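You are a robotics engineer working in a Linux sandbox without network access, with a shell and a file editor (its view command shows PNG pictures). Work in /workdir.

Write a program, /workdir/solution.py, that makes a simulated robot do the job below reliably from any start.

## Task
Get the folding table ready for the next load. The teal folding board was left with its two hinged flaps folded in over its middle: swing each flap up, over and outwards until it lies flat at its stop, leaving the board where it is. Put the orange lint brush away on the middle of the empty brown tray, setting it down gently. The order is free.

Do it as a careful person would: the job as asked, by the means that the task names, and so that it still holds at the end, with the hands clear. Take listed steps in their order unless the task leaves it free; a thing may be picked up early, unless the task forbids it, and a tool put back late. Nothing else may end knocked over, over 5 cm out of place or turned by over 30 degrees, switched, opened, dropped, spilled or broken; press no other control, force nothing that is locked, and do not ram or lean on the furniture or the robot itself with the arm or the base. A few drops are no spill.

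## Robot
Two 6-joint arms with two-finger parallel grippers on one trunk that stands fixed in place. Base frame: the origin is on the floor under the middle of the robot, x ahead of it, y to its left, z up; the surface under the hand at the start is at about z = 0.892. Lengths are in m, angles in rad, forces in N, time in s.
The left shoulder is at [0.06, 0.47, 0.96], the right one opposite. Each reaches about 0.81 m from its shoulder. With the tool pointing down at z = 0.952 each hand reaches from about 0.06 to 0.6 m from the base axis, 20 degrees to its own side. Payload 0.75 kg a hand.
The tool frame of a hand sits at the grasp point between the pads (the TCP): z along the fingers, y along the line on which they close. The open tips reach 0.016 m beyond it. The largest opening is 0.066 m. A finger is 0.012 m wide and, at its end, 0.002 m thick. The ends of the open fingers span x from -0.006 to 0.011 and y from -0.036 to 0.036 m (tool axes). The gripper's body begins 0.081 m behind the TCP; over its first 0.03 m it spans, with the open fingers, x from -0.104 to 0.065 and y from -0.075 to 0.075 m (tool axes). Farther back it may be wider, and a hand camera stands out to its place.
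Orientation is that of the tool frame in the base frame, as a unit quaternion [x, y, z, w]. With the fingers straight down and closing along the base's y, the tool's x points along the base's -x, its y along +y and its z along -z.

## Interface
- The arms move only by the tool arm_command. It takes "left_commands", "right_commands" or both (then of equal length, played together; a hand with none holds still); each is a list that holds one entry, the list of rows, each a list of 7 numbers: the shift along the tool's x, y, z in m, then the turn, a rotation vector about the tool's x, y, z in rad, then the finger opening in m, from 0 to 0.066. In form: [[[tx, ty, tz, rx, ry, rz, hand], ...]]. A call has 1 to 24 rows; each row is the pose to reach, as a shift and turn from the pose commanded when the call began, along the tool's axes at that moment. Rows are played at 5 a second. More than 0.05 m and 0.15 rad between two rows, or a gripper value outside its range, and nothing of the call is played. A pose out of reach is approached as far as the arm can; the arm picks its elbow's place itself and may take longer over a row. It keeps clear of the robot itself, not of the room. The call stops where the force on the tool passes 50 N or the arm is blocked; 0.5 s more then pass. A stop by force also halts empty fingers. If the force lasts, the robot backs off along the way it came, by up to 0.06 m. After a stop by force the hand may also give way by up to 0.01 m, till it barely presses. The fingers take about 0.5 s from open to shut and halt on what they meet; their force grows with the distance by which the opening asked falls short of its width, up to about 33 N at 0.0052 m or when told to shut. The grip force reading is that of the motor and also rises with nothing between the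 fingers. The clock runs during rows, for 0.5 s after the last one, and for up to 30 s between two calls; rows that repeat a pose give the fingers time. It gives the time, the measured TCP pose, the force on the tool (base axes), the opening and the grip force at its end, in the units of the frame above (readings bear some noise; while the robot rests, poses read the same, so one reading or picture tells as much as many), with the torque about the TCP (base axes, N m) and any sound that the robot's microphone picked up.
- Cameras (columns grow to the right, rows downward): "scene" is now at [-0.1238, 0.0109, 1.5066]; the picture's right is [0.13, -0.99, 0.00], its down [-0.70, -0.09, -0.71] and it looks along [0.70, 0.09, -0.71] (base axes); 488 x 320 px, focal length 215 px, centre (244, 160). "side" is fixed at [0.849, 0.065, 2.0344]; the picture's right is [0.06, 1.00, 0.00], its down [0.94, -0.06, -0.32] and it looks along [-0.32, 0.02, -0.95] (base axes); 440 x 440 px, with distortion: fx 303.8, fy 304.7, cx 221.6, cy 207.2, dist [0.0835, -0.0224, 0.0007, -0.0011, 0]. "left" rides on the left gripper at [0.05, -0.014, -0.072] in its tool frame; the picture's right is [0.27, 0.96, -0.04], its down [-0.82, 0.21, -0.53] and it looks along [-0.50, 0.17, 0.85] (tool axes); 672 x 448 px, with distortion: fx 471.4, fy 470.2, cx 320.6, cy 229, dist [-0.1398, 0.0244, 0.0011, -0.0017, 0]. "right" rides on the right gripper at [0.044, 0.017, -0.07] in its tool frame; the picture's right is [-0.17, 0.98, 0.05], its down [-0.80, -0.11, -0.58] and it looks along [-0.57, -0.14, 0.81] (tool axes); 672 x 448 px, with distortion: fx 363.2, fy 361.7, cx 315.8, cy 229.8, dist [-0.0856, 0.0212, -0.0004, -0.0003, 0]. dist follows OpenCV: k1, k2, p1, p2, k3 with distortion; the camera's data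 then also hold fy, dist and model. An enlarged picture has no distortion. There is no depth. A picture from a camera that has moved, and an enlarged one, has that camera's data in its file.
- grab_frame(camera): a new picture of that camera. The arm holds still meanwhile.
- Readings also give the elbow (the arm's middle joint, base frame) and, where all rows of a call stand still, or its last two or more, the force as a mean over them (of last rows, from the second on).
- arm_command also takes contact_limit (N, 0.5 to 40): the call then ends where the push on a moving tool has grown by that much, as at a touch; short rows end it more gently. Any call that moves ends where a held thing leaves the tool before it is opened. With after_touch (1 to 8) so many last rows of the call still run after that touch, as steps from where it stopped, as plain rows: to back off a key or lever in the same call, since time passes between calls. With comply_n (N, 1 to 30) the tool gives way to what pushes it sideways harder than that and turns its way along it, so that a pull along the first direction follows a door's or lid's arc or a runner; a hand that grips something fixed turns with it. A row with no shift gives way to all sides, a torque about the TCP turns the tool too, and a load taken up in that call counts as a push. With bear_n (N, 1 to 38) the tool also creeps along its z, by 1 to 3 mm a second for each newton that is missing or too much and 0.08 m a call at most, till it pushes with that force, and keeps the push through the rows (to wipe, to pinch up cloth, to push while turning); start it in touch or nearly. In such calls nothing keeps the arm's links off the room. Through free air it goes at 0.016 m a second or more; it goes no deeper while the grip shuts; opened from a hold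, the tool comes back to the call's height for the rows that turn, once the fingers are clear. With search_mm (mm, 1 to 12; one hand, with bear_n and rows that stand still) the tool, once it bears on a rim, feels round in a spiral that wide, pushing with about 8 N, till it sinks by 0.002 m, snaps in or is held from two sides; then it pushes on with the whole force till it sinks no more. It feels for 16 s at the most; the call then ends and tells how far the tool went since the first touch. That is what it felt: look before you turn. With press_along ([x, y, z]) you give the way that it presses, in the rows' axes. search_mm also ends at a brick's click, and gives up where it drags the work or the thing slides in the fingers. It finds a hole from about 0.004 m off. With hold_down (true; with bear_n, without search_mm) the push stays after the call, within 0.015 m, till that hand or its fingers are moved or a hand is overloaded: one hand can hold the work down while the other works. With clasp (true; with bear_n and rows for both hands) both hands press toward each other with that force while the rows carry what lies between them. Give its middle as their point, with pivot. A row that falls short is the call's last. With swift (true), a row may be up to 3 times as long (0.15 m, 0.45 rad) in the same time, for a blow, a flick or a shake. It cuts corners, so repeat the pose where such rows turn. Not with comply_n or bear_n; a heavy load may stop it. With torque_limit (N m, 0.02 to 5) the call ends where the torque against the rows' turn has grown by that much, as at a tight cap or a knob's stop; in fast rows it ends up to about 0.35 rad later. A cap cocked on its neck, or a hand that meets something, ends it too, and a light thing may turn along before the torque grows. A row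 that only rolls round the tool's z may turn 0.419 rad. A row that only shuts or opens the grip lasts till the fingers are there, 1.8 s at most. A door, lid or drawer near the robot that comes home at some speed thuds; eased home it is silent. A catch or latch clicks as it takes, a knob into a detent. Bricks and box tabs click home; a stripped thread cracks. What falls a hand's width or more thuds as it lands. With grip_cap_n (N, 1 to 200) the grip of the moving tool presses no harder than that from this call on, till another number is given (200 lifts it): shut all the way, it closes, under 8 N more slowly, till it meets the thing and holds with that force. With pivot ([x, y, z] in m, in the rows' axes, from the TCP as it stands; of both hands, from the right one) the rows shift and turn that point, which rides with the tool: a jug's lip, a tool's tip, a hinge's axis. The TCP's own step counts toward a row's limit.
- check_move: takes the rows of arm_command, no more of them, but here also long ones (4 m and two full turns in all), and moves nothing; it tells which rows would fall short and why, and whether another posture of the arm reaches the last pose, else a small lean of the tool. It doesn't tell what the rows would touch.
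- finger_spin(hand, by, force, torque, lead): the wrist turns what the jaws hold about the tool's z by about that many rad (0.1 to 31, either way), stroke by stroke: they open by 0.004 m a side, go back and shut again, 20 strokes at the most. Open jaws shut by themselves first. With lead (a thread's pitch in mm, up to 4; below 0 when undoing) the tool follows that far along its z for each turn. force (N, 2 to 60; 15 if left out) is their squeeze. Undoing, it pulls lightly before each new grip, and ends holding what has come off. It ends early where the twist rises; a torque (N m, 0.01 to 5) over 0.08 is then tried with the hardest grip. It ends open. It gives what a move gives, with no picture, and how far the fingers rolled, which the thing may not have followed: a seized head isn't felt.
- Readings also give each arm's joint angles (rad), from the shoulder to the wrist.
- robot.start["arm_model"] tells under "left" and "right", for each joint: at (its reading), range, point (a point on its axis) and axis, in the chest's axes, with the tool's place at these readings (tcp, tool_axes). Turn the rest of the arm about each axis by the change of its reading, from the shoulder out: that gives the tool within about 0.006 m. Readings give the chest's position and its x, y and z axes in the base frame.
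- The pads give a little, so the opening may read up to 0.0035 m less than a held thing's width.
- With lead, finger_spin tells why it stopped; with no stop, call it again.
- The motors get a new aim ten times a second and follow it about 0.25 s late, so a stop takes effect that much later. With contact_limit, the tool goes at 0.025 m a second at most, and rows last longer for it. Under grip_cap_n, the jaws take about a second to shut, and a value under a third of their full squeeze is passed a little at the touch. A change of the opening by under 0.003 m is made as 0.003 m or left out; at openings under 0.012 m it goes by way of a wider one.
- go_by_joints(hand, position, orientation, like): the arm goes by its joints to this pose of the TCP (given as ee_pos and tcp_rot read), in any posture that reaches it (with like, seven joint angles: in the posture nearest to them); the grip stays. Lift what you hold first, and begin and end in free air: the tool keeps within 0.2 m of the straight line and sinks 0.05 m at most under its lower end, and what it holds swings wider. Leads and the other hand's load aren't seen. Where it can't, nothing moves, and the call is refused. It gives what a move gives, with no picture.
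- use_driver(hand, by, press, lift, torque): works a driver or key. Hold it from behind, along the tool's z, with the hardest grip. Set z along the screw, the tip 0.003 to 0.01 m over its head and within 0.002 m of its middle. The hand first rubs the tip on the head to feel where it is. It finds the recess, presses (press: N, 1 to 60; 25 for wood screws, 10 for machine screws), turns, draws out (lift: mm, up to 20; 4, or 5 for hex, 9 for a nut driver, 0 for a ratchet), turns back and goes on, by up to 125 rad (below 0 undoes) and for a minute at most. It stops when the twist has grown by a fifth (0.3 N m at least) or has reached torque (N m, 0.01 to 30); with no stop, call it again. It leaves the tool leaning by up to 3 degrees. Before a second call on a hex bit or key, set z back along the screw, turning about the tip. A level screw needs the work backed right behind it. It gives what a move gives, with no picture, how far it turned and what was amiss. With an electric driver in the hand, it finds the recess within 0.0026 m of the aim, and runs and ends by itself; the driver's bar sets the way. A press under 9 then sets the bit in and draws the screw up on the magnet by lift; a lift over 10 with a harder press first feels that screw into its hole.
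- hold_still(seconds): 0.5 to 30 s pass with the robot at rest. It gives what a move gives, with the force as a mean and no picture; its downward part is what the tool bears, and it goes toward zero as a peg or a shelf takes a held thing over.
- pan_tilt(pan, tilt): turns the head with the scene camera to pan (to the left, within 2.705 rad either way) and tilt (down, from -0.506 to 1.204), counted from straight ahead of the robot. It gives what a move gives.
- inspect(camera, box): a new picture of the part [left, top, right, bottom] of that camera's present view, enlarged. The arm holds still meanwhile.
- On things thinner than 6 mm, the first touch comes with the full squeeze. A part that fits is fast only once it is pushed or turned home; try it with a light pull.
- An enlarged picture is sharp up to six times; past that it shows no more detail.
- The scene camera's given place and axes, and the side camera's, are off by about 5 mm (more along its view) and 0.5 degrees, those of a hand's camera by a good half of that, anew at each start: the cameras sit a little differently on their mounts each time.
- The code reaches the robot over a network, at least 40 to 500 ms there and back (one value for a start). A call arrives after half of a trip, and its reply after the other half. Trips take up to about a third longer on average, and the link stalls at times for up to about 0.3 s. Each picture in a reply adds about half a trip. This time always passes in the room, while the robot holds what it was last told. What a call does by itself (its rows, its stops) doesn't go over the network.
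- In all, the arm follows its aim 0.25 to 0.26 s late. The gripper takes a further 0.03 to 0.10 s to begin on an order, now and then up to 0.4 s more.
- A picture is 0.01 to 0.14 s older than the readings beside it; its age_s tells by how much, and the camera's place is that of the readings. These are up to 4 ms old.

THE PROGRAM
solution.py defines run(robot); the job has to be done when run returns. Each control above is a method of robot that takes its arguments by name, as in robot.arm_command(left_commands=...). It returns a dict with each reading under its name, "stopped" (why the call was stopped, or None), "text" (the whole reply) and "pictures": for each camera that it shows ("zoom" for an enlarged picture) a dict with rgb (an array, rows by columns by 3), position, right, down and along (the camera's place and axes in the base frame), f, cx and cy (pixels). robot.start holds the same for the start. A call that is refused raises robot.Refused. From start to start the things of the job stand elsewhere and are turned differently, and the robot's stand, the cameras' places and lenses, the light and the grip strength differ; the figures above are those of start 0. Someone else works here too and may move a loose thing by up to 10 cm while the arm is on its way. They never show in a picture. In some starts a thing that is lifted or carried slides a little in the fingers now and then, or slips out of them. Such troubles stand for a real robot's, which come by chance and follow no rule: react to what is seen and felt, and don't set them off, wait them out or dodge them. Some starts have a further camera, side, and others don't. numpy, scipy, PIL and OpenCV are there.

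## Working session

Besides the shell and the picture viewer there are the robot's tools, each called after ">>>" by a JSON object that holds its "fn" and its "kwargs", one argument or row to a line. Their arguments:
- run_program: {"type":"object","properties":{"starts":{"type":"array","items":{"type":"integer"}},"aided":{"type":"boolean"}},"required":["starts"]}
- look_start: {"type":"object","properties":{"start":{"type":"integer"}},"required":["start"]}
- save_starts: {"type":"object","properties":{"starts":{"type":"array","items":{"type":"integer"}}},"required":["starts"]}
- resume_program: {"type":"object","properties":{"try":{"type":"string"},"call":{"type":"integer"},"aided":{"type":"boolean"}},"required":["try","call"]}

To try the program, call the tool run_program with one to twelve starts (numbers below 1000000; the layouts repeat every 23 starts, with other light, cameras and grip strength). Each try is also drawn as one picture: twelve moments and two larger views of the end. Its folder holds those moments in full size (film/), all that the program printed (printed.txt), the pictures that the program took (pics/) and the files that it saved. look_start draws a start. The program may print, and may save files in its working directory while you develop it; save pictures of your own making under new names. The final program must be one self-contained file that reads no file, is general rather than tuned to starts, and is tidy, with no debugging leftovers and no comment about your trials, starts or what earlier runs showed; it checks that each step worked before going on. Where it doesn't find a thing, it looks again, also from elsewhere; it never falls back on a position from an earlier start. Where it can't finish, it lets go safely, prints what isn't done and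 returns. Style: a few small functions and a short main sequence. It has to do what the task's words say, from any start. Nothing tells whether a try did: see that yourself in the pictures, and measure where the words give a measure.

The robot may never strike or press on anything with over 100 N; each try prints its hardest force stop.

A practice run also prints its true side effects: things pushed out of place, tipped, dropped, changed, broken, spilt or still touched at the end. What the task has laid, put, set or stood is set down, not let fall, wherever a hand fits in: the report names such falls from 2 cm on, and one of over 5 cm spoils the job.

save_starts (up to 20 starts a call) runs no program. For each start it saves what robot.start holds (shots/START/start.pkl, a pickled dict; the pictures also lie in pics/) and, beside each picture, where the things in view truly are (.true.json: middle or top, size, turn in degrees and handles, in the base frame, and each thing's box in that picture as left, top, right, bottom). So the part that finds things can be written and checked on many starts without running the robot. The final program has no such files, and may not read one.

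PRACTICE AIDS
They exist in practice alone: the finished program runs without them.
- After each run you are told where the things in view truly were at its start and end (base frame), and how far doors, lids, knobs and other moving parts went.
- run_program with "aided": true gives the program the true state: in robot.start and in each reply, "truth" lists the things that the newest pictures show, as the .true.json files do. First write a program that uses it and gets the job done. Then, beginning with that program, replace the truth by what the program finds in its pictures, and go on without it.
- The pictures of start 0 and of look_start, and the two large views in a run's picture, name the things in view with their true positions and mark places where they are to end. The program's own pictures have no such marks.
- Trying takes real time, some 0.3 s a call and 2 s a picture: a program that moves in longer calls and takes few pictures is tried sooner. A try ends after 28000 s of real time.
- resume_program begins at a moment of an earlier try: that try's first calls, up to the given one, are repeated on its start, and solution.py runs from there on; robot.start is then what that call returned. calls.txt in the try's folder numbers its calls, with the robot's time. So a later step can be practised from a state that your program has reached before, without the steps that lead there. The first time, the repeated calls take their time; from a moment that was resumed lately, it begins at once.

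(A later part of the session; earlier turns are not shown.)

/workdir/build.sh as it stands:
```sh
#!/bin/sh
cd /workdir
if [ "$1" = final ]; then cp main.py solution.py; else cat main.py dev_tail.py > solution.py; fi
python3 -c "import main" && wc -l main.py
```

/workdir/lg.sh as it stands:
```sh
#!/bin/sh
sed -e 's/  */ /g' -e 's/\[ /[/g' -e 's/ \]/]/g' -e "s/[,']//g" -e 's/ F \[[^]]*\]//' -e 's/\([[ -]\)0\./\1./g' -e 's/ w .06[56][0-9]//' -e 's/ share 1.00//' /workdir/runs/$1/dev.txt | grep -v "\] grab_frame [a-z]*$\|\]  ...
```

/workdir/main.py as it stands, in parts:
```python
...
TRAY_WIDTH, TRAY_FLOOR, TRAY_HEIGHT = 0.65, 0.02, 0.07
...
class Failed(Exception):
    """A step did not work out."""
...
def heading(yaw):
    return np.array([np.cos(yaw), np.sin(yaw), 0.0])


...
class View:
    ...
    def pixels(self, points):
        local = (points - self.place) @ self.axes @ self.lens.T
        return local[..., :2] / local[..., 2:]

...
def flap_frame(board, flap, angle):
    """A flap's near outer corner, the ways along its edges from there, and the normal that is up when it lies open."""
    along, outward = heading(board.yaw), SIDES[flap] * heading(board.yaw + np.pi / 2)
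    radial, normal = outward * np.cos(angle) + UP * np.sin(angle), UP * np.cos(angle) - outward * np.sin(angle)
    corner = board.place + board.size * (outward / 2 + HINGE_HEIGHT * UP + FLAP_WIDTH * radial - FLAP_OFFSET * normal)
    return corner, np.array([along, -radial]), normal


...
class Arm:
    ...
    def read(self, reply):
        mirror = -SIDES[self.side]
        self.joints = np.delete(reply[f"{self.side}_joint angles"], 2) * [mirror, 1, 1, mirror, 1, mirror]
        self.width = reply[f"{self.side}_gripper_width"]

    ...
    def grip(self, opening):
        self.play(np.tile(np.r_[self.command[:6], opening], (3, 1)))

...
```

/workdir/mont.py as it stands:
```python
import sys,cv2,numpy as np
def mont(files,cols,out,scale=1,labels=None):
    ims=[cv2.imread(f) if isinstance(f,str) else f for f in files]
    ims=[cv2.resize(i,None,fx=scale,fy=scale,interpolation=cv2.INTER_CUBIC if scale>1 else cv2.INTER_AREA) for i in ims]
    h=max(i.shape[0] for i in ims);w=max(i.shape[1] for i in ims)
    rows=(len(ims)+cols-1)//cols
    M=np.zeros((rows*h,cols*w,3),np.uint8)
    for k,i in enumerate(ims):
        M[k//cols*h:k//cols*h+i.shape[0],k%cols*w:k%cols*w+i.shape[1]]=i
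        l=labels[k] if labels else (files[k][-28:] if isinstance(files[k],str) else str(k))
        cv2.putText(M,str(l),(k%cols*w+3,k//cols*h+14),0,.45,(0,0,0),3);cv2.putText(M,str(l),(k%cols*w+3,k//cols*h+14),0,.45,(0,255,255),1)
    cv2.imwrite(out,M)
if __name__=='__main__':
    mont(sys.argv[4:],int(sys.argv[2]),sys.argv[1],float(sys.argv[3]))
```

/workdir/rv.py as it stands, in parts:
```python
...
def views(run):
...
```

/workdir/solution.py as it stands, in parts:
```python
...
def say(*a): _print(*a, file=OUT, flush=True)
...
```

```bash
cd /workdir && python3 sm.py 023; grep -h "PLAN swing" runs/023*/dev.txt | sed 's/.*tips//' | grep -v "\[ *[0-9][0-9][0-9]\|\[ *[89][0-9]" | tr '\n' ' '
```

```text
023_start46 F37 cal ['0.99'] board [ 3. -1.] 0.3deg brush [-4.  1.] cup:16mm/5 | r:l+1/e:3.3 l:l-1/e:5.8 | tl tl | fails 1 
023_start47 F35 cal ['0.99'] board [5. 4.] -1.5deg brush [-3. -3.] sock:4mm/0 | r:l+1/^:2.4 r:r-1/e:3.0 l:l-1/e:11.7 | tr | fails 1 
023_start49 F35 cal ['0.97'] board [3. 4.] -0.9deg brush [ 5. -3.] sock:7mm/0 | r:r+1/e:3.7 l:r-1/e:5.0 | tr | fails 1 
023_start51 F35 cal ['0.98'] board [ 1. -2.] 0.6deg brush [0. 6.] tray:18mm/6 sock:19mm/0 | r:l+1/E:6.0 l:l-1/E:6.7 | tl | fails 1 [('tray', 0.79), ('tray', 0.79), ('tray', 0.75)]
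023_start53 F31 cal ['0.99'] board [ 6. -5.] 1.4deg brush [ 3. -1.] sock:16mm/0 | r:l+1/^:2.0 r:r+1/e:2.4 l:l+1/e:9.5 | tr | fails 1 
023_start54 F35 cal ['0.99'] board [ 2. -0.] 0.4deg brush [4. 2.] sock:11mm/0 beaker:14mm/4 | r:l+1/^:2.3 r:r+1/e:2.9 l:l-1/e:11.1 | tr tr | fails 1 
023_start56 F43 cal ['0.99'] board [ 4. -4.] -0.3deg brush [-1.  3.] sock:21mm/0 cup:43mm/6 | r:l+1/E:8.8 l:l+1/e:10.8 | tr | fails 1 
023_start58 F34 cal ['1.00'] board [4. 3.] -0.8deg brush [3. 0.] sock:6mm/0 | r:l+1/e:6.0 l:l-1/e:8.5 | tr | fails 1 
 [5. 0. 0.]  [0. 0. 8.]  [0. 0. 0.]  [0. 0. 2.]  [4. 0. 0.]  [0. 0. 0.]  [0. 0. 0.]  [5. 4. 8.]  [0. 0. 0.]  [0. 0. 5.]  [0. 0. 0.]  [ 0.  0. 13.]  [0. 0. 0.]  [ 2.  5. 14.]  [0. 0. 0.]  [0. 0. 0.] 
```

```bash
cd /workdir && cat > t_lit.py <<'E'
import sys,re,cv2,numpy as np,rv
from main import *
from mont import mont
ims=[];lab=[]
for run in sys.argv[1:]:
    V,M,T=rv.views(run);txt=open('runs/%s/dev.txt'%run).read();n=int(re.findall(r'\[(\d+)\] grab_frame scene',txt[:txt.index('PLAN swing left')])[-1]);v=V[n];b=M[n][-1][1]
    c=v.pixels(flap_frame(b,'left',0)[0]).astype(int);s=np.s_[c[1]-30:c[1]+40,max(c[0]-35,0):c[0]+55]
    mn=v.image.min(axis=2)
    for im in(v.rgb[:,:,::-1],np.uint8(np.dstack([v.masks['litter'],mn<.8,mn<.87]))*255): ims.append(cv2.resize(im[s],(360,280),interpolation=cv2.INTER_NEAREST));lab.append(run[9:])
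mont(ims,4,'v/p.png',.75,lab)
E
python3 t_lit.py 023_start53 023_start56 023_start51 023_start47
```

```text
(no output)
```

View /workdir/v/p.png

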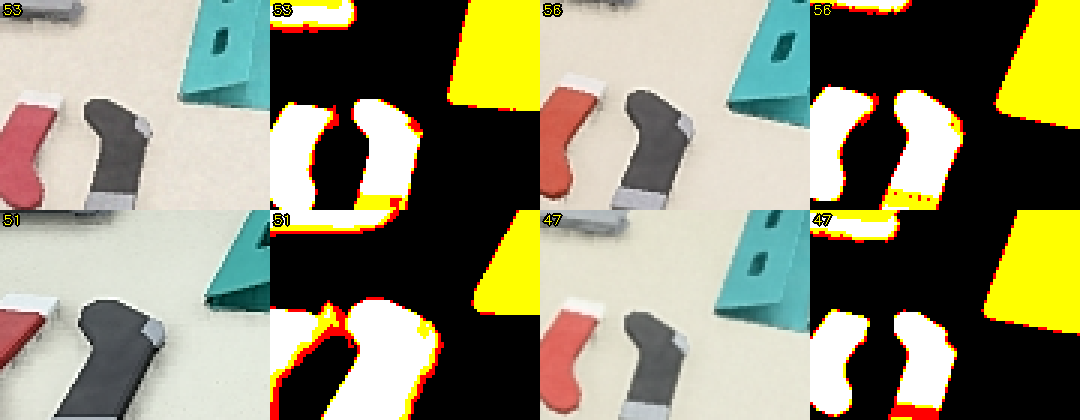

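```bash
cd /workdir && cp main.py main_023.py && cat > drop_tail.py <<'E'


_co = carry_over; DROPS = [0.0, 0.012, -0.01]
def carry_over(work, arm, hold, goal):
    if not DROPS or goal.name != 'tray': return _co(work, arm, hold, goal)
    off = DROPS.pop(0); b = work.known['brush']
    ways = [(heading(goal.yaw + k * np.pi / 2), goal.size / 2 * (TRAY_WIDTH if k % 2 else 1)) for k in range(4)]
    w, r = sorted(ways, key=lambda e: -e[0] @ (b.place - goal.place) + 0.03 * e[0][0])[len(DROPS) == 0]
    _co(work, arm, hold, replace(goal, place=goal.place + w * (r + off)))
    arm.grip(arm.width + 0.012); arm.grip(0); say('DROP', off, r)
    raise Failed('test drop %s' % off)
def open_flaps(work): return True
def make_room(work): return True
E
./build.sh; cat drop_tail.py >> solution.py
```

```text
913 main.py
```

>>> {"fn": "run_program", "kwargs": {
  "starts": [53,47,51],
  "aided": true
}}

```text
start 53: the program ran to its end; ended at 150 s after 156 calls; force stops 0; side effects: none; picture: runs/024_start53/film.png
truly, at the start (base frame, m): folding board right flap middle [0.772, 0.065, 0.89], turned to 140.8 degrees (shut 0.0, open 160.0); folding board left flap middle [0.771, 0.13, 0.874], turned to 160.0 degrees (shut 0.0, open 160.0); lint brush middle [0.369, -0.011, 0.851], turned 179.0 degrees; amenity tray middle [0.362, -0.243, 0.841], turned 129.0 degrees; sock pair middle [0.397, 0.255, 0.844]; sock pair middle [0.399, 0.397, 0.844]; room key card middle [0.568, -0.156, 0.835], turned -81.0 degrees; room key card middle [0.536, -0.31, 0.835], turned -92.0 degrees
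truly, at the end (base frame, m): 
truly, parts that move: folding board right flap turns from 0 (shut) to 160 (open) degrees: 140.8 at the start, 140.8 to 140.8 on the way, 140.8 at the end; folding board left flap turns from 0 (shut) to 160 (open) degrees: 160 at the start, 160 to 160 on the way, 160 at the end
Trouble: the brush is no longer where it was.
Trouble: test drop 0.0.
Trouble: the brush is nowhere to be seen.
Trouble: the brush is nowhere to be seen.
Trouble: the brush is nowhere to be seen.
Trouble: the brush is nowhere to be seen.
Trouble: the brush is nowhere to be seen.
Trouble: the brush is nowhere to be seen.
Trouble: the brush is nowhere to be seen.
Trouble: the brush is nowhere to be seen.
Not done: the lint brush is not on the middle of the tray.

start 47: the program ran to its end; ended at 257 s after 212 calls; force stops 0; side effects: amenity tray was pushed out of place; lint brush was dropped, not set down; amenity tray hangs over the edge; picture: runs/024_start47/film.png
truly, at the start (base frame, m): folding board right flap middle [0.815, 0.069, 0.852], turned to 140.8 degrees (shut 0.0, open 160.0); folding board left flap middle [0.813, 0.129, 0.837], turned to 160.0 degrees (shut 0.0, open 160.0); lint brush middle [0.442, -0.004, 0.819], turned 172.0 degrees; amenity tray middle [0.442, -0.182, 0.808], turned -172.0 degrees; sock pair middle [0.446, 0.243, 0.81]; sock pair middle [0.444, 0.381, 0.81]; room key card middle [0.65, -0.13, 0.801], turned -106.0 degrees; dosing cup middle [0.702, -0.153, 0.834], turned 128.0 degrees; room key card middle [0.655, -0.336, 0.801], turned -100.0 degrees
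truly, at the end (base frame, m): folding board right flap middle [0.815, 0.069, 0.852], turned to 140.8 degrees (shut 0.0, open 160.0); folding board left flap middle [0.813, 0.129, 0.837], turned to 160.0 degrees (shut 0.0, open 160.0); lint brush middle [0.119, -0.148, 0.068], turned 35.0 degrees; amenity tray middle [0.371, -0.279, 0.808], turned -170.0 degrees
truly, parts that move: folding board right flap turns from 0 (shut) to 160 (open) degrees: 140.8 at the start, 140.8 to 140.8 on the way, 140.8 at the end; folding board left flap turns from 0 (shut) to 160 (open) degrees: 160 at the start, 160 to 160 on the way, 160 at the end
Trouble: test drop 0.0.
Trouble: test drop 0.012.
   [121] t=183.9 arm_command ['heard: thud']
Trouble: test drop -0.01.
Trouble: the brush is nowhere to be seen.
Trouble: the brush is nowhere to be seen.
Trouble: the brush is nowhere to be seen.
Trouble: the brush is nowhere to be seen.
Trouble: the brush is nowhere to be seen.
Trouble: the brush is nowhere to be seen.
Trouble: the brush is nowhere to be seen.
Trouble: the brush is nowhere to be seen.
Not done: the lint brush is not on the middle of the tray.

start 51: the program ran to its end; ended at 209 s after 142 calls; force stops 0; side effects: none; picture: runs/024_start51/film.png
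truly, at the start (base frame, m): folding board right flap middle [0.846, 0.353, 0.971], turned to 140.8 degrees (shut 0.0, open 160.0); folding board left flap middle [0.838, 0.426, 0.952], turned to 160.0 degrees (shut 0.0, open 160.0); lint brush middle [0.345, 0.308, 0.928], turned 165.0 degrees; amenity tray middle [0.518, 0.067, 0.916], turned -71.0 degrees; sock pair middle [0.414, 0.523, 0.918]; sock pair middle [0.401, 0.679, 0.918]
truly, at the end (base frame, m): folding board right flap middle [0.846, 0.353, 0.971], turned to 140.8 degrees (shut 0.0, open 160.0); folding board left flap middle [0.838, 0.426, 0.952], turned to 160.0 degrees (shut 0.0, open 160.0); lint brush middle [0.429, 0.188, 0.938], turned 104.0 degrees; amenity tray middle [0.521, 0.063, 0.916], turned -71.0 degrees; sock pair middle [0.414, 0.523, 0.918]; sock pair middle [0.401, 0.679, 0.918]
truly, parts that move: folding board right flap turns from 0 (shut) to 160 (open) degrees: 140.8 at the start, 140.8 to 140.8 on the way, 140.8 at the end; folding board left flap turns from 0 (shut) to 160 (open) degrees: 160 at the start, 160 to 160 on the way, 160 at the end
Trouble: test drop 0.0.
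Trouble: the brush is no longer where it was.
Trouble: the brush is no longer where it was.
Trouble: the brush is no longer where it was.
Trouble: the brush is no longer where it was.
Trouble: the brush is no longer where it was.
Trouble: the brush is no longer where it was.
Trouble: the brush is no longer where it was.
Trouble: the brush is no longer where it was.
Not done: the lint brush is not on the middle of the tray.
```

```bash
cd /workdir && for s in 53 47 51; do echo == $s; ./lg.sh 024_start$s | grep -A2 "DROP" | grep -v "Trouble: test\|^--" | sed 's/.*(lint/(lint/' | cut -c1-150; done
```

```text
== 53
DROP .0 .0588871343119068
(lint ([.417 -.206 .857] 128.0 37)) (amenity ([.357 -.247 .841] 128.0 0))
== 47
DROP .0 .06534498979191013
(lint ([.435 -.12 .833] -172.0 0)) (amenity ([.443 -.182 .808] -172.0 0))
 HANG 49.6 true 49.8 cost 8.9 [5. . -25. -12.]
DROP .012 .06527491094438936
(lint ([.419 -.088 .823] -173.0 90)) (amenity ([.444 -.183 .808] -171.0 0))
DROP -.01 .10046349809804805
(lint ([.119 -.148 .068] 35.0 90))
== 51
DROP .0 .11085204169410498
(lint ([.478 .198 .939] 103.0 11))
 HANG 54.7 true 59.4 cost 71.5 share .67 [-2. 9. -28. 22.]
```

```bash
cd /workdir && for s in 53 47 51; do echo == $s; ./lg.sh 024_start$s | grep -A14 "DROP" | grep -v "Trouble: test\|^--\|match tray" | cut -c1-130 | head -$([ $s = 47 ] && echo 26 || echo 11); done; cat pic.py; grep -n "inspect\|grab" runs/024_start53/dev.txt | sed -n '28,36p' | cut -c1-40 | tr '\n' ' '
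```

```text
== 53
DROP .0 .0588871343119068
 [67] t=103 r [.371 -.239 1.026] err [.6 -.1 -.3] (lint ([.427 -.199 .857] 129.0 58)) (lint ([.417 -.206 .857] 128.0 37)) (amenity
 match failed: the brush is not where it was expected
 match failed: the brush is not where it was expected
 match failed: the brush is not where it was expected
 match failed: the brush is not where it was expected
 match failed: the brush is not where it was expected
 match failed: the brush is not where it was expected
Trouble: the brush is nowhere to be seen.
 match failed: the brush is not where it was expected
== 47
DROP .0 .06534498979191013
 [56] grab_frame right (lint ([.435 -.12 .833] -172.0 0)) (amenity ([.443 -.182 .808] -172.0 0))
 HANG 49.6 true 49.8 cost 8.9 [5. . -25. -12.]
 [57] t=97 r [.433 -.118 .858] err [1.8 .6 6.4] w .0435 (lint ([.436 -.118 .833] -172.0 0)) (amenity ([.444 -.181 .808] -172.0 0))
 [58] t=99 r [.433 -.118 .854] err [2.8 2. 10.5] w .0435 (lint ([.437 -.118 .833] -172.0 0)) (amenity ([.445 -.181 .808] -172.0 0)
 [59] t=100 r [.436 -.116 .865] err [.2 -.2 .1] w .0435
 [61] t=104 r [.387 -.155 1.006] err [-1.2 1.9 -2.4] w .0645
 match failed: the brush is not where it was expected
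 match brush [.4563 -.119 .8005] yaw 7.7 size .1232 cost .6
 match brush [.4504 -.1197 .8005] yaw 8.1 size .1216 cost 1.1
PLAN grasp tray [.446 -.1809 .8005] .00 right [-. . 3.1416]
 [68] t=116 r [.447 -.119 .969] err [-.2 .6 .3] w .0645
DROP .012 .06527491094438936
 [92] t=142 r [.404 -.132 1.026] err [-1.7 -.3 -3.] (lint ([.419 -.088 .823] -173.0 90)) (amenity ([.444 -.183 .808] -171.0 0))
 match brush [.413 -.086 .8045] yaw 6.2 size .1198 cost 8.2 share .69
 match brush [.4176 -.0898 .8045] yaw 6.3 size .1253 cost 61.9 share .81
PLAN grasp tray [.4456 -.1829 .8005] .00 right [-. . 3.1416]
 [99] t=155 r [.421 -.09 .966] err [-.8 .4 1.5]
 [100] t=157 r [.421 -.09 .886] err [-.5 .8 1.]
 match brush [.4266 -.0904 .8005] yaw 6.4 size .1247 cost 8.9 share .96
 [102] t=159 r [.427 -.09 .868] err [-.2 -.5 -.1]
 match brush [.4293 -.0894 .8005] yaw 6.3 size .1229 cost 15.0 share .95
 [104] t=160 r [.427 -.091 .857] err [.8 -.4 .6]
 [105] t=162 r [.428 -.09 .847] err [.4 -.4 .7]
DROP -.01 .10046349809804805
 [123] t=189 r [.319 -.232 .997] err [1.6 . -1.8] (lint ([.12 -.149 .061] 35.0 85)) (amenity ([.371 -.279 .808] -170.0 0)) (lint (
== 51
DROP .0 .11085204169410498
 [54] grab_frame left (lint ([.478 .195 .939] 100.0 11)) (amenity ([.517 .067 .916] -71.0 0)) (lint ([.478 .198 .939] 103.0 11))
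 HANG 54.7 true 59.4 cost 71.5 share .67 [-2. 9. -28. 22.]
 [55] t=84 l [.483 .173 .971] err [3. -1.2 6.] w .0488 (lint ([.48 .196 .939] 105.0 10)) (amenity ([.519 .065 .916] -71.0 0))
 [56] t=86 l [.483 .173 .967] err [4. -1.9 8.8] w .0483 (lint ([.481 .195 .939] 107.0 10)) (amenity ([.521 .063 .916] -71.0 0))
 [57] t=87 l [.487 .171 .976] err [.4 1. -.4] w .0483
 [59] t=92 l [.421 .224 1.109] err [1.5 2.8 -.8] (lint ([.476 .195 .939] 107.0 10)) (lint ([.464 .194 .938] 106.0 10))
 [61] grab_frame scene (lint ([.458 .193 .938] 105.0 10)) (lint ([.457 .193 .938] 105.0 10))
 [62] inspect scene (lint ([.456 .193 .938] 106.0 10))
 [63] grab_frame scene (lint ([.455 .192 .938] 106.0 10))
 match failed: the brush is not where it was expected
import pickle,sys,cv2,numpy as np
from mont import mont
# pic.py run scale cols n1 n2 ...
L=pickle.load(open('runs/%s/log.pkl'%sys.argv[1],'rb'));n=0;I={}
for k,kw,r in L:
    if k in('arm_command','grab_frame','inspect','go_by_joints','pan_tilt','hold_still'):
        n+=1
        if r.get('pictures'): I[n]=list(r['pictures'].values())[0]['rgb'][:,:,::-1]
N=[int(a) for a in sys.argv[4:]]
mont([I[n] for n in N],int(sys.argv[3]),'v/p.png',float(sys.argv[2]),N)
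83:   [69] grab_frame scene 85:   [70] inspect scene 87:   [71] grab_frame scene 89:   [73] grab_frame scene 91:   [75] grab_frame scene 93:   [77] grab_frame scene 95:   [78] grab_frame left 97:   [79] grab_frame right 100:   [80] grab_frame scene 
```

```bash
cd /workdir && python3 rv.py 0.62 3 024_start53:70m 024_start47:97 024_start51:62 024_start47:101,103; ./lg.sh 024_start51 | grep "match brush\|Trouble\|lint" | sed -n '14,26p' | sed 's/\(([^()]*([^()]*))\).*/\1/' | cut -c1-130
```

```text
 [51] t=79 l [.482 .172 .98] err [-.2 1.1 -1.8] w .0481 (lint ([.482 .178 .966] 108.0 1))
 [54] grab_frame left (lint ([.478 .195 .939] 100.0 11))
 [55] t=84 l [.483 .173 .971] err [3. -1.2 6.] w .0488 (lint ([.48 .196 .939] 105.0 10))
 [56] t=86 l [.483 .173 .967] err [4. -1.9 8.8] w .0483 (lint ([.481 .195 .939] 107.0 10))
Trouble: test drop .0.
 [59] t=92 l [.421 .224 1.109] err [1.5 2.8 -.8] (lint ([.476 .195 .939] 107.0 10))
 [61] grab_frame scene (lint ([.458 .193 .938] 105.0 10))
 [62] inspect scene (lint ([.456 .193 .938] 106.0 10))
 [63] grab_frame scene (lint ([.455 .192 .938] 106.0 10))
 match brush [.4662 .1979 .9082] yaw -62.3 size .1296 cost 1.5
 [64] inspect scene (lint ([.454 .192 .938] 106.0 10))
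 match brush [.4625 .1959 .9082] yaw -63.5 size .1341 cost 23.7 share .75
 [66] t=101 l [.452 .217 1.071] err [-2.1 .3 -.2] (lint ([.439 .19 .938] 105.0 9))
```

View /workdir/v/p.png

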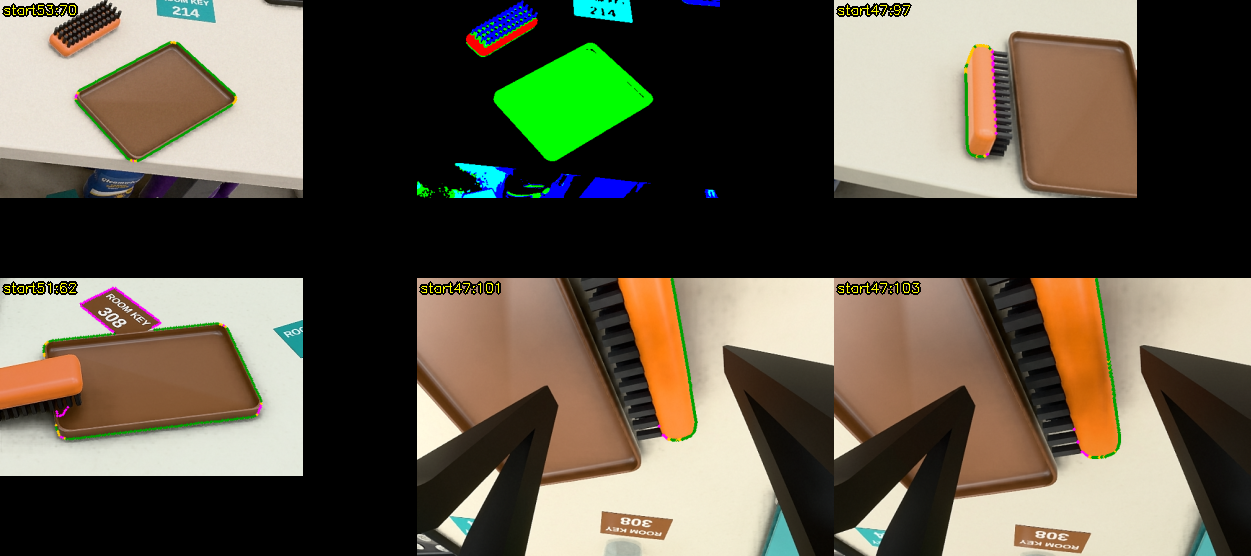

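```bash
cd /workdir && ./lg.sh 024_start51 | grep -v "match tray" | tail -16 | sed 's/\(([^()]*([^()]*))\).*/\1/' | cut -c1-130; grep -n "grab_frame left" runs/024_start51/dev.txt | tail -4 | cut -c1-30 | tr '\n' ' '; ./lg.sh 024_start47 | grep HANG | tail -7 | cut -c1-100
```

```text
 match brush [.4373 .1915 .9082] yaw -66.0 size .1341 cost 22.5 share .79
PLAN grasp tray [.5221 .0639 .9082] .24 left [-. . 2.7416]
 [128] t=188 l [.428 .213 1.071] err [-.1 .6 .2]
 [129] t=190 l [.428 .213 .991] err [. -1. 1.6]
 match brush [.4403 .158 .9082] yaw -75.2 size .1463 cost 77.3 share .64
Trouble: the brush is no longer where it was.
 [131] t=193 l [.359 .264 1.103] err [.2 1.9 -.6]
 match brush [.4376 .1923 .9082] yaw -65.6 size .1343 cost 1.6
 match brush [.4372 .1915 .9082] yaw -66.1 size .1342 cost 22.3 share .78
PLAN grasp tray [.5221 .0639 .9082] .24 left [-. . 2.7416]
 [138] t=203 l [.428 .213 1.071] err [-1.3 .9 .3]
 [139] t=205 l [.428 .213 .991] err [-.2 -.4 1.]
 match brush [.4405 .1578 .9082] yaw -75.2 size .1464 cost 77.2 share .64
Trouble: the brush is no longer where it was.
 [141] t=208 l [.358 .264 1.102] err [2.5 2.2 -1.8]
Not done: the lint brush is not on the middle of the tray.
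146:   [110] grab_frame left 161:   [120] grab_frame left 176:   [130] grab_frame left 191:   [140] grab_frame left  HANG 23.3 true 17.3 cost 10.5 share .98 [3. -2. 4. 1.]
 HANG 22.0 true 21.0 cost 35.0 share .79 [2. -3. 3. 5.]
 HANG 23.0 true 19.5 cost 50.3 share .76 [5. -3. 2. 3.]
 HANG 21.9 true 20.0 cost 40.0 share .80 [2. -3. 3. -1.]
 HANG 34.6 true 20.7 cost 43.8 share .76 [24. -2. -9. -1.]
 HANG 22.8 true 20.5 cost 39.2 share .81 [3. -4. 2. .]
 HANG 33.1 true 20.7 cost 40.7 share .79 [23. -. -8. -2.]
```

```bash
cd /workdir && ./lg.sh 024_start47 | sed -n '/\[106\]/,/\[122\]/p' | grep -v HANG | cut -c1-190
```

```text
 [106] t=163 r [.429 -.09 .836] err [.4 -. .8]
 [107] t=164 r [.429 -.089 .826] err [.4 .3 .4]
PLAN carry 6/0.0 2/0.0 5/0.0 6/0.0 7/0.0 9/0.0
 [109] grab_frame right (lint ([.42 -.091 .823] -173.0 90)) (amenity ([.442 -.172 .808] -173.0 0))
 [110] t=172 r [.43 -.09 .865] err [-1.4 .1 -8.3] w .0386 (lint ([.419 -.092 .855] -173.0 90)) (amenity ([.441 -.173 .84] -173.0 0))
 [111] grab_frame right (lint ([.419 -.092 .856] -173.0 90))
 [112] t=174 r [.43 -.09 .866] err [-1.1 -.6 -7.9] w .0386 (lint ([.42 -.091 .857] -177.0 90)) (amenity ([.436 -.174 .842] -177.0 1))
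 [114] t=176 r [.412 -.117 .865] err [-.9 -.6 -7.1] w .0386 (lint ([.401 -.118 .856] -175.0 90)) (amenity ([.42 -.2 .841] -175.0 1))
 [115] grab_frame right (lint ([.401 -.119 .856] -175.0 90)) (amenity ([.419 -.2 .84] -175.0 1))
 [116] t=178 r [.393 -.143 .878] err [-1.1 -.6 -6.] w .0386 (lint ([.382 -.145 .87] -174.0 90)) (amenity ([.403 -.227 .854] -174.0 1))
 [117] grab_frame right (lint ([.382 -.146 .87] -174.0 90))
 [118] t=180 r [.375 -.17 .866] err [-1.2 -1.4 -6.] w .0386 (lint ([.363 -.172 .858] -172.0 90)) (amenity ([.386 -.253 .843] -172.0 1))
 [119] grab_frame right (lint ([.363 -.172 .858] -173.0 90)) (amenity ([.385 -.253 .843] -173.0 1))
 [120] t=182 r [.356 -.197 .877] err [-.9 .1 -5.] w .0386 (lint ([.345 -.198 .869] -170.0 89)) (amenity ([.371 -.278 .854] -170.0 1))
 [121] t=183.9 arm_command [heard: thud]
DROP -.01 .10046349809804805
Trouble: test drop -.01.
 [123] t=189 r [.319 -.232 .997] err [1.6 . -1.8] (lint ([.12 -.149 .061] 35.0 85)) (amenity ([.371 -.279 .808] -170.0 0)) (lint ([.119 -.148 .068] 35.0 90))
 match failed: the tray is not where it was expected
 match tray [.3731 -.2803 .8005] yaw 10.7 size .2014 cost .7
 match tray [.3726 -.2802 .8005] yaw 10.5 size .2011 cost 6.2 share .98
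 match failed: the brush is not where it was expected
 match failed: the brush is not where it was expected
 match failed: the brush is not where it was expected
 match failed: the brush is not where it was expected
 match failed: the brush is not where it was expected
 match failed: the brush is not where it was expected
Trouble: the brush is nowhere to be seen.
 match tray [.3734 -.2789 .8005] yaw 10.9 size .2004 cost .6
 match tray [.372 -.2785 .8005] yaw 10.5 size .2009 cost 4.4 share .99
 match failed: the brush is not where it was expected
 match failed: the brush is not where it was expected
 match failed: the brush is not where it was expected
 match failed: the brush is not where it was expected
 match failed: the brush is not where it was expected
 match failed: the brush is not where it was expected
Trouble: the brush is nowhere to be seen.
 match tray [.373 -.2789 .8005] yaw 11.0 size .2008 cost .8
 match tray [.3719 -.2785 .8005] yaw 10.4 size .2010 cost 4.4 share .99
 match failed: the brush is not where it was expected
 match failed: the brush is not where it was expected
 match failed: the brush is not where it was expected
 match failed: the brush is not where it was expected
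 match failed: the brush is not where it was expected
 match failed: the brush is not where it was expected
Trouble: the brush is nowhere to be seen.
 match tray [.3731 -.2787 .8005] yaw 10.8 size .2009 cost 1.1 share .99
 match tray [.3719 -.2785 .8005] yaw 10.4 size .2010 cost 4.6 share .99
 match failed: the brush is not where it was expected
 match failed: the brush is not where it was expected
 match failed: the brush is not where it was expected
 match failed: the brush is not where it was expected
 match failed: the brush is not where it was expected
 match failed: the brush is not where it was expected
Trouble: the brush is nowhere to be seen.
 match tray [.373 -.2787 .8005] yaw 10.9 size .2010 cost 1.0 share .99
 match tray [.3719 -.2784 .8005] yaw 10.4 size .2009 cost 4.5 share .99
 match failed: the brush is not where it was expected
 match failed: the brush is not where it was expected
 match failed: the brush is not where it was expected
 match failed: the brush is not where it was expected
 match failed: the brush is not where it was expected
 match failed: the brush is not where it was expected
Trouble: the brush is nowhere to be seen.
 match tray [.3733 -.2786 .8005] yaw 10.6 size .2007 cost .9 share .99
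 match tray [.3718 -.2785 .8005] yaw 10.4 size .2009 cost 4.4 share .99
 match failed: the brush is not where it was expected
 match failed: the brush is not where it was expected
 match failed: the brush is not where it was expected
 match failed: the brush is not where it was expected
 match failed: the brush is not where it was expected
 match failed: the brush is not where it was expected
Trouble: the brush is nowhere to be seen.
 match tray [.3734 -.2787 .8005] yaw 10.9 size .2004 cost .6
 match tray [.3719 -.2785 .8005] yaw 10.5 size .2009 cost 4.6 share .99
 match failed: the brush is not where it was expected
 match failed: the brush is not where it was expected
 match failed: the brush is not where it was expected
 match failed: the brush is not where it was expected
 match failed: the brush is not where it was expected
 match failed: the brush is not where it was expected
Trouble: the brush is nowhere to be seen.
 match tray [.3732 -.2785 .8005] yaw 10.5 size .2009 cost .9
 match tray [.3718 -.2784 .8005] yaw 10.4 size .2009 cost 4.3 share .99
 match failed: the brush is not where it was expected
 match failed: the brush is not where it was expected
 match failed: the brush is not where it was expected
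 match failed: the brush is not where it was expected
 match failed: the brush is not where it was expected
 match failed: the brush is not where it was expected
Trouble: the brush is nowhere to be seen.
Not done: the lint brush is not on the middle of the tray.
```

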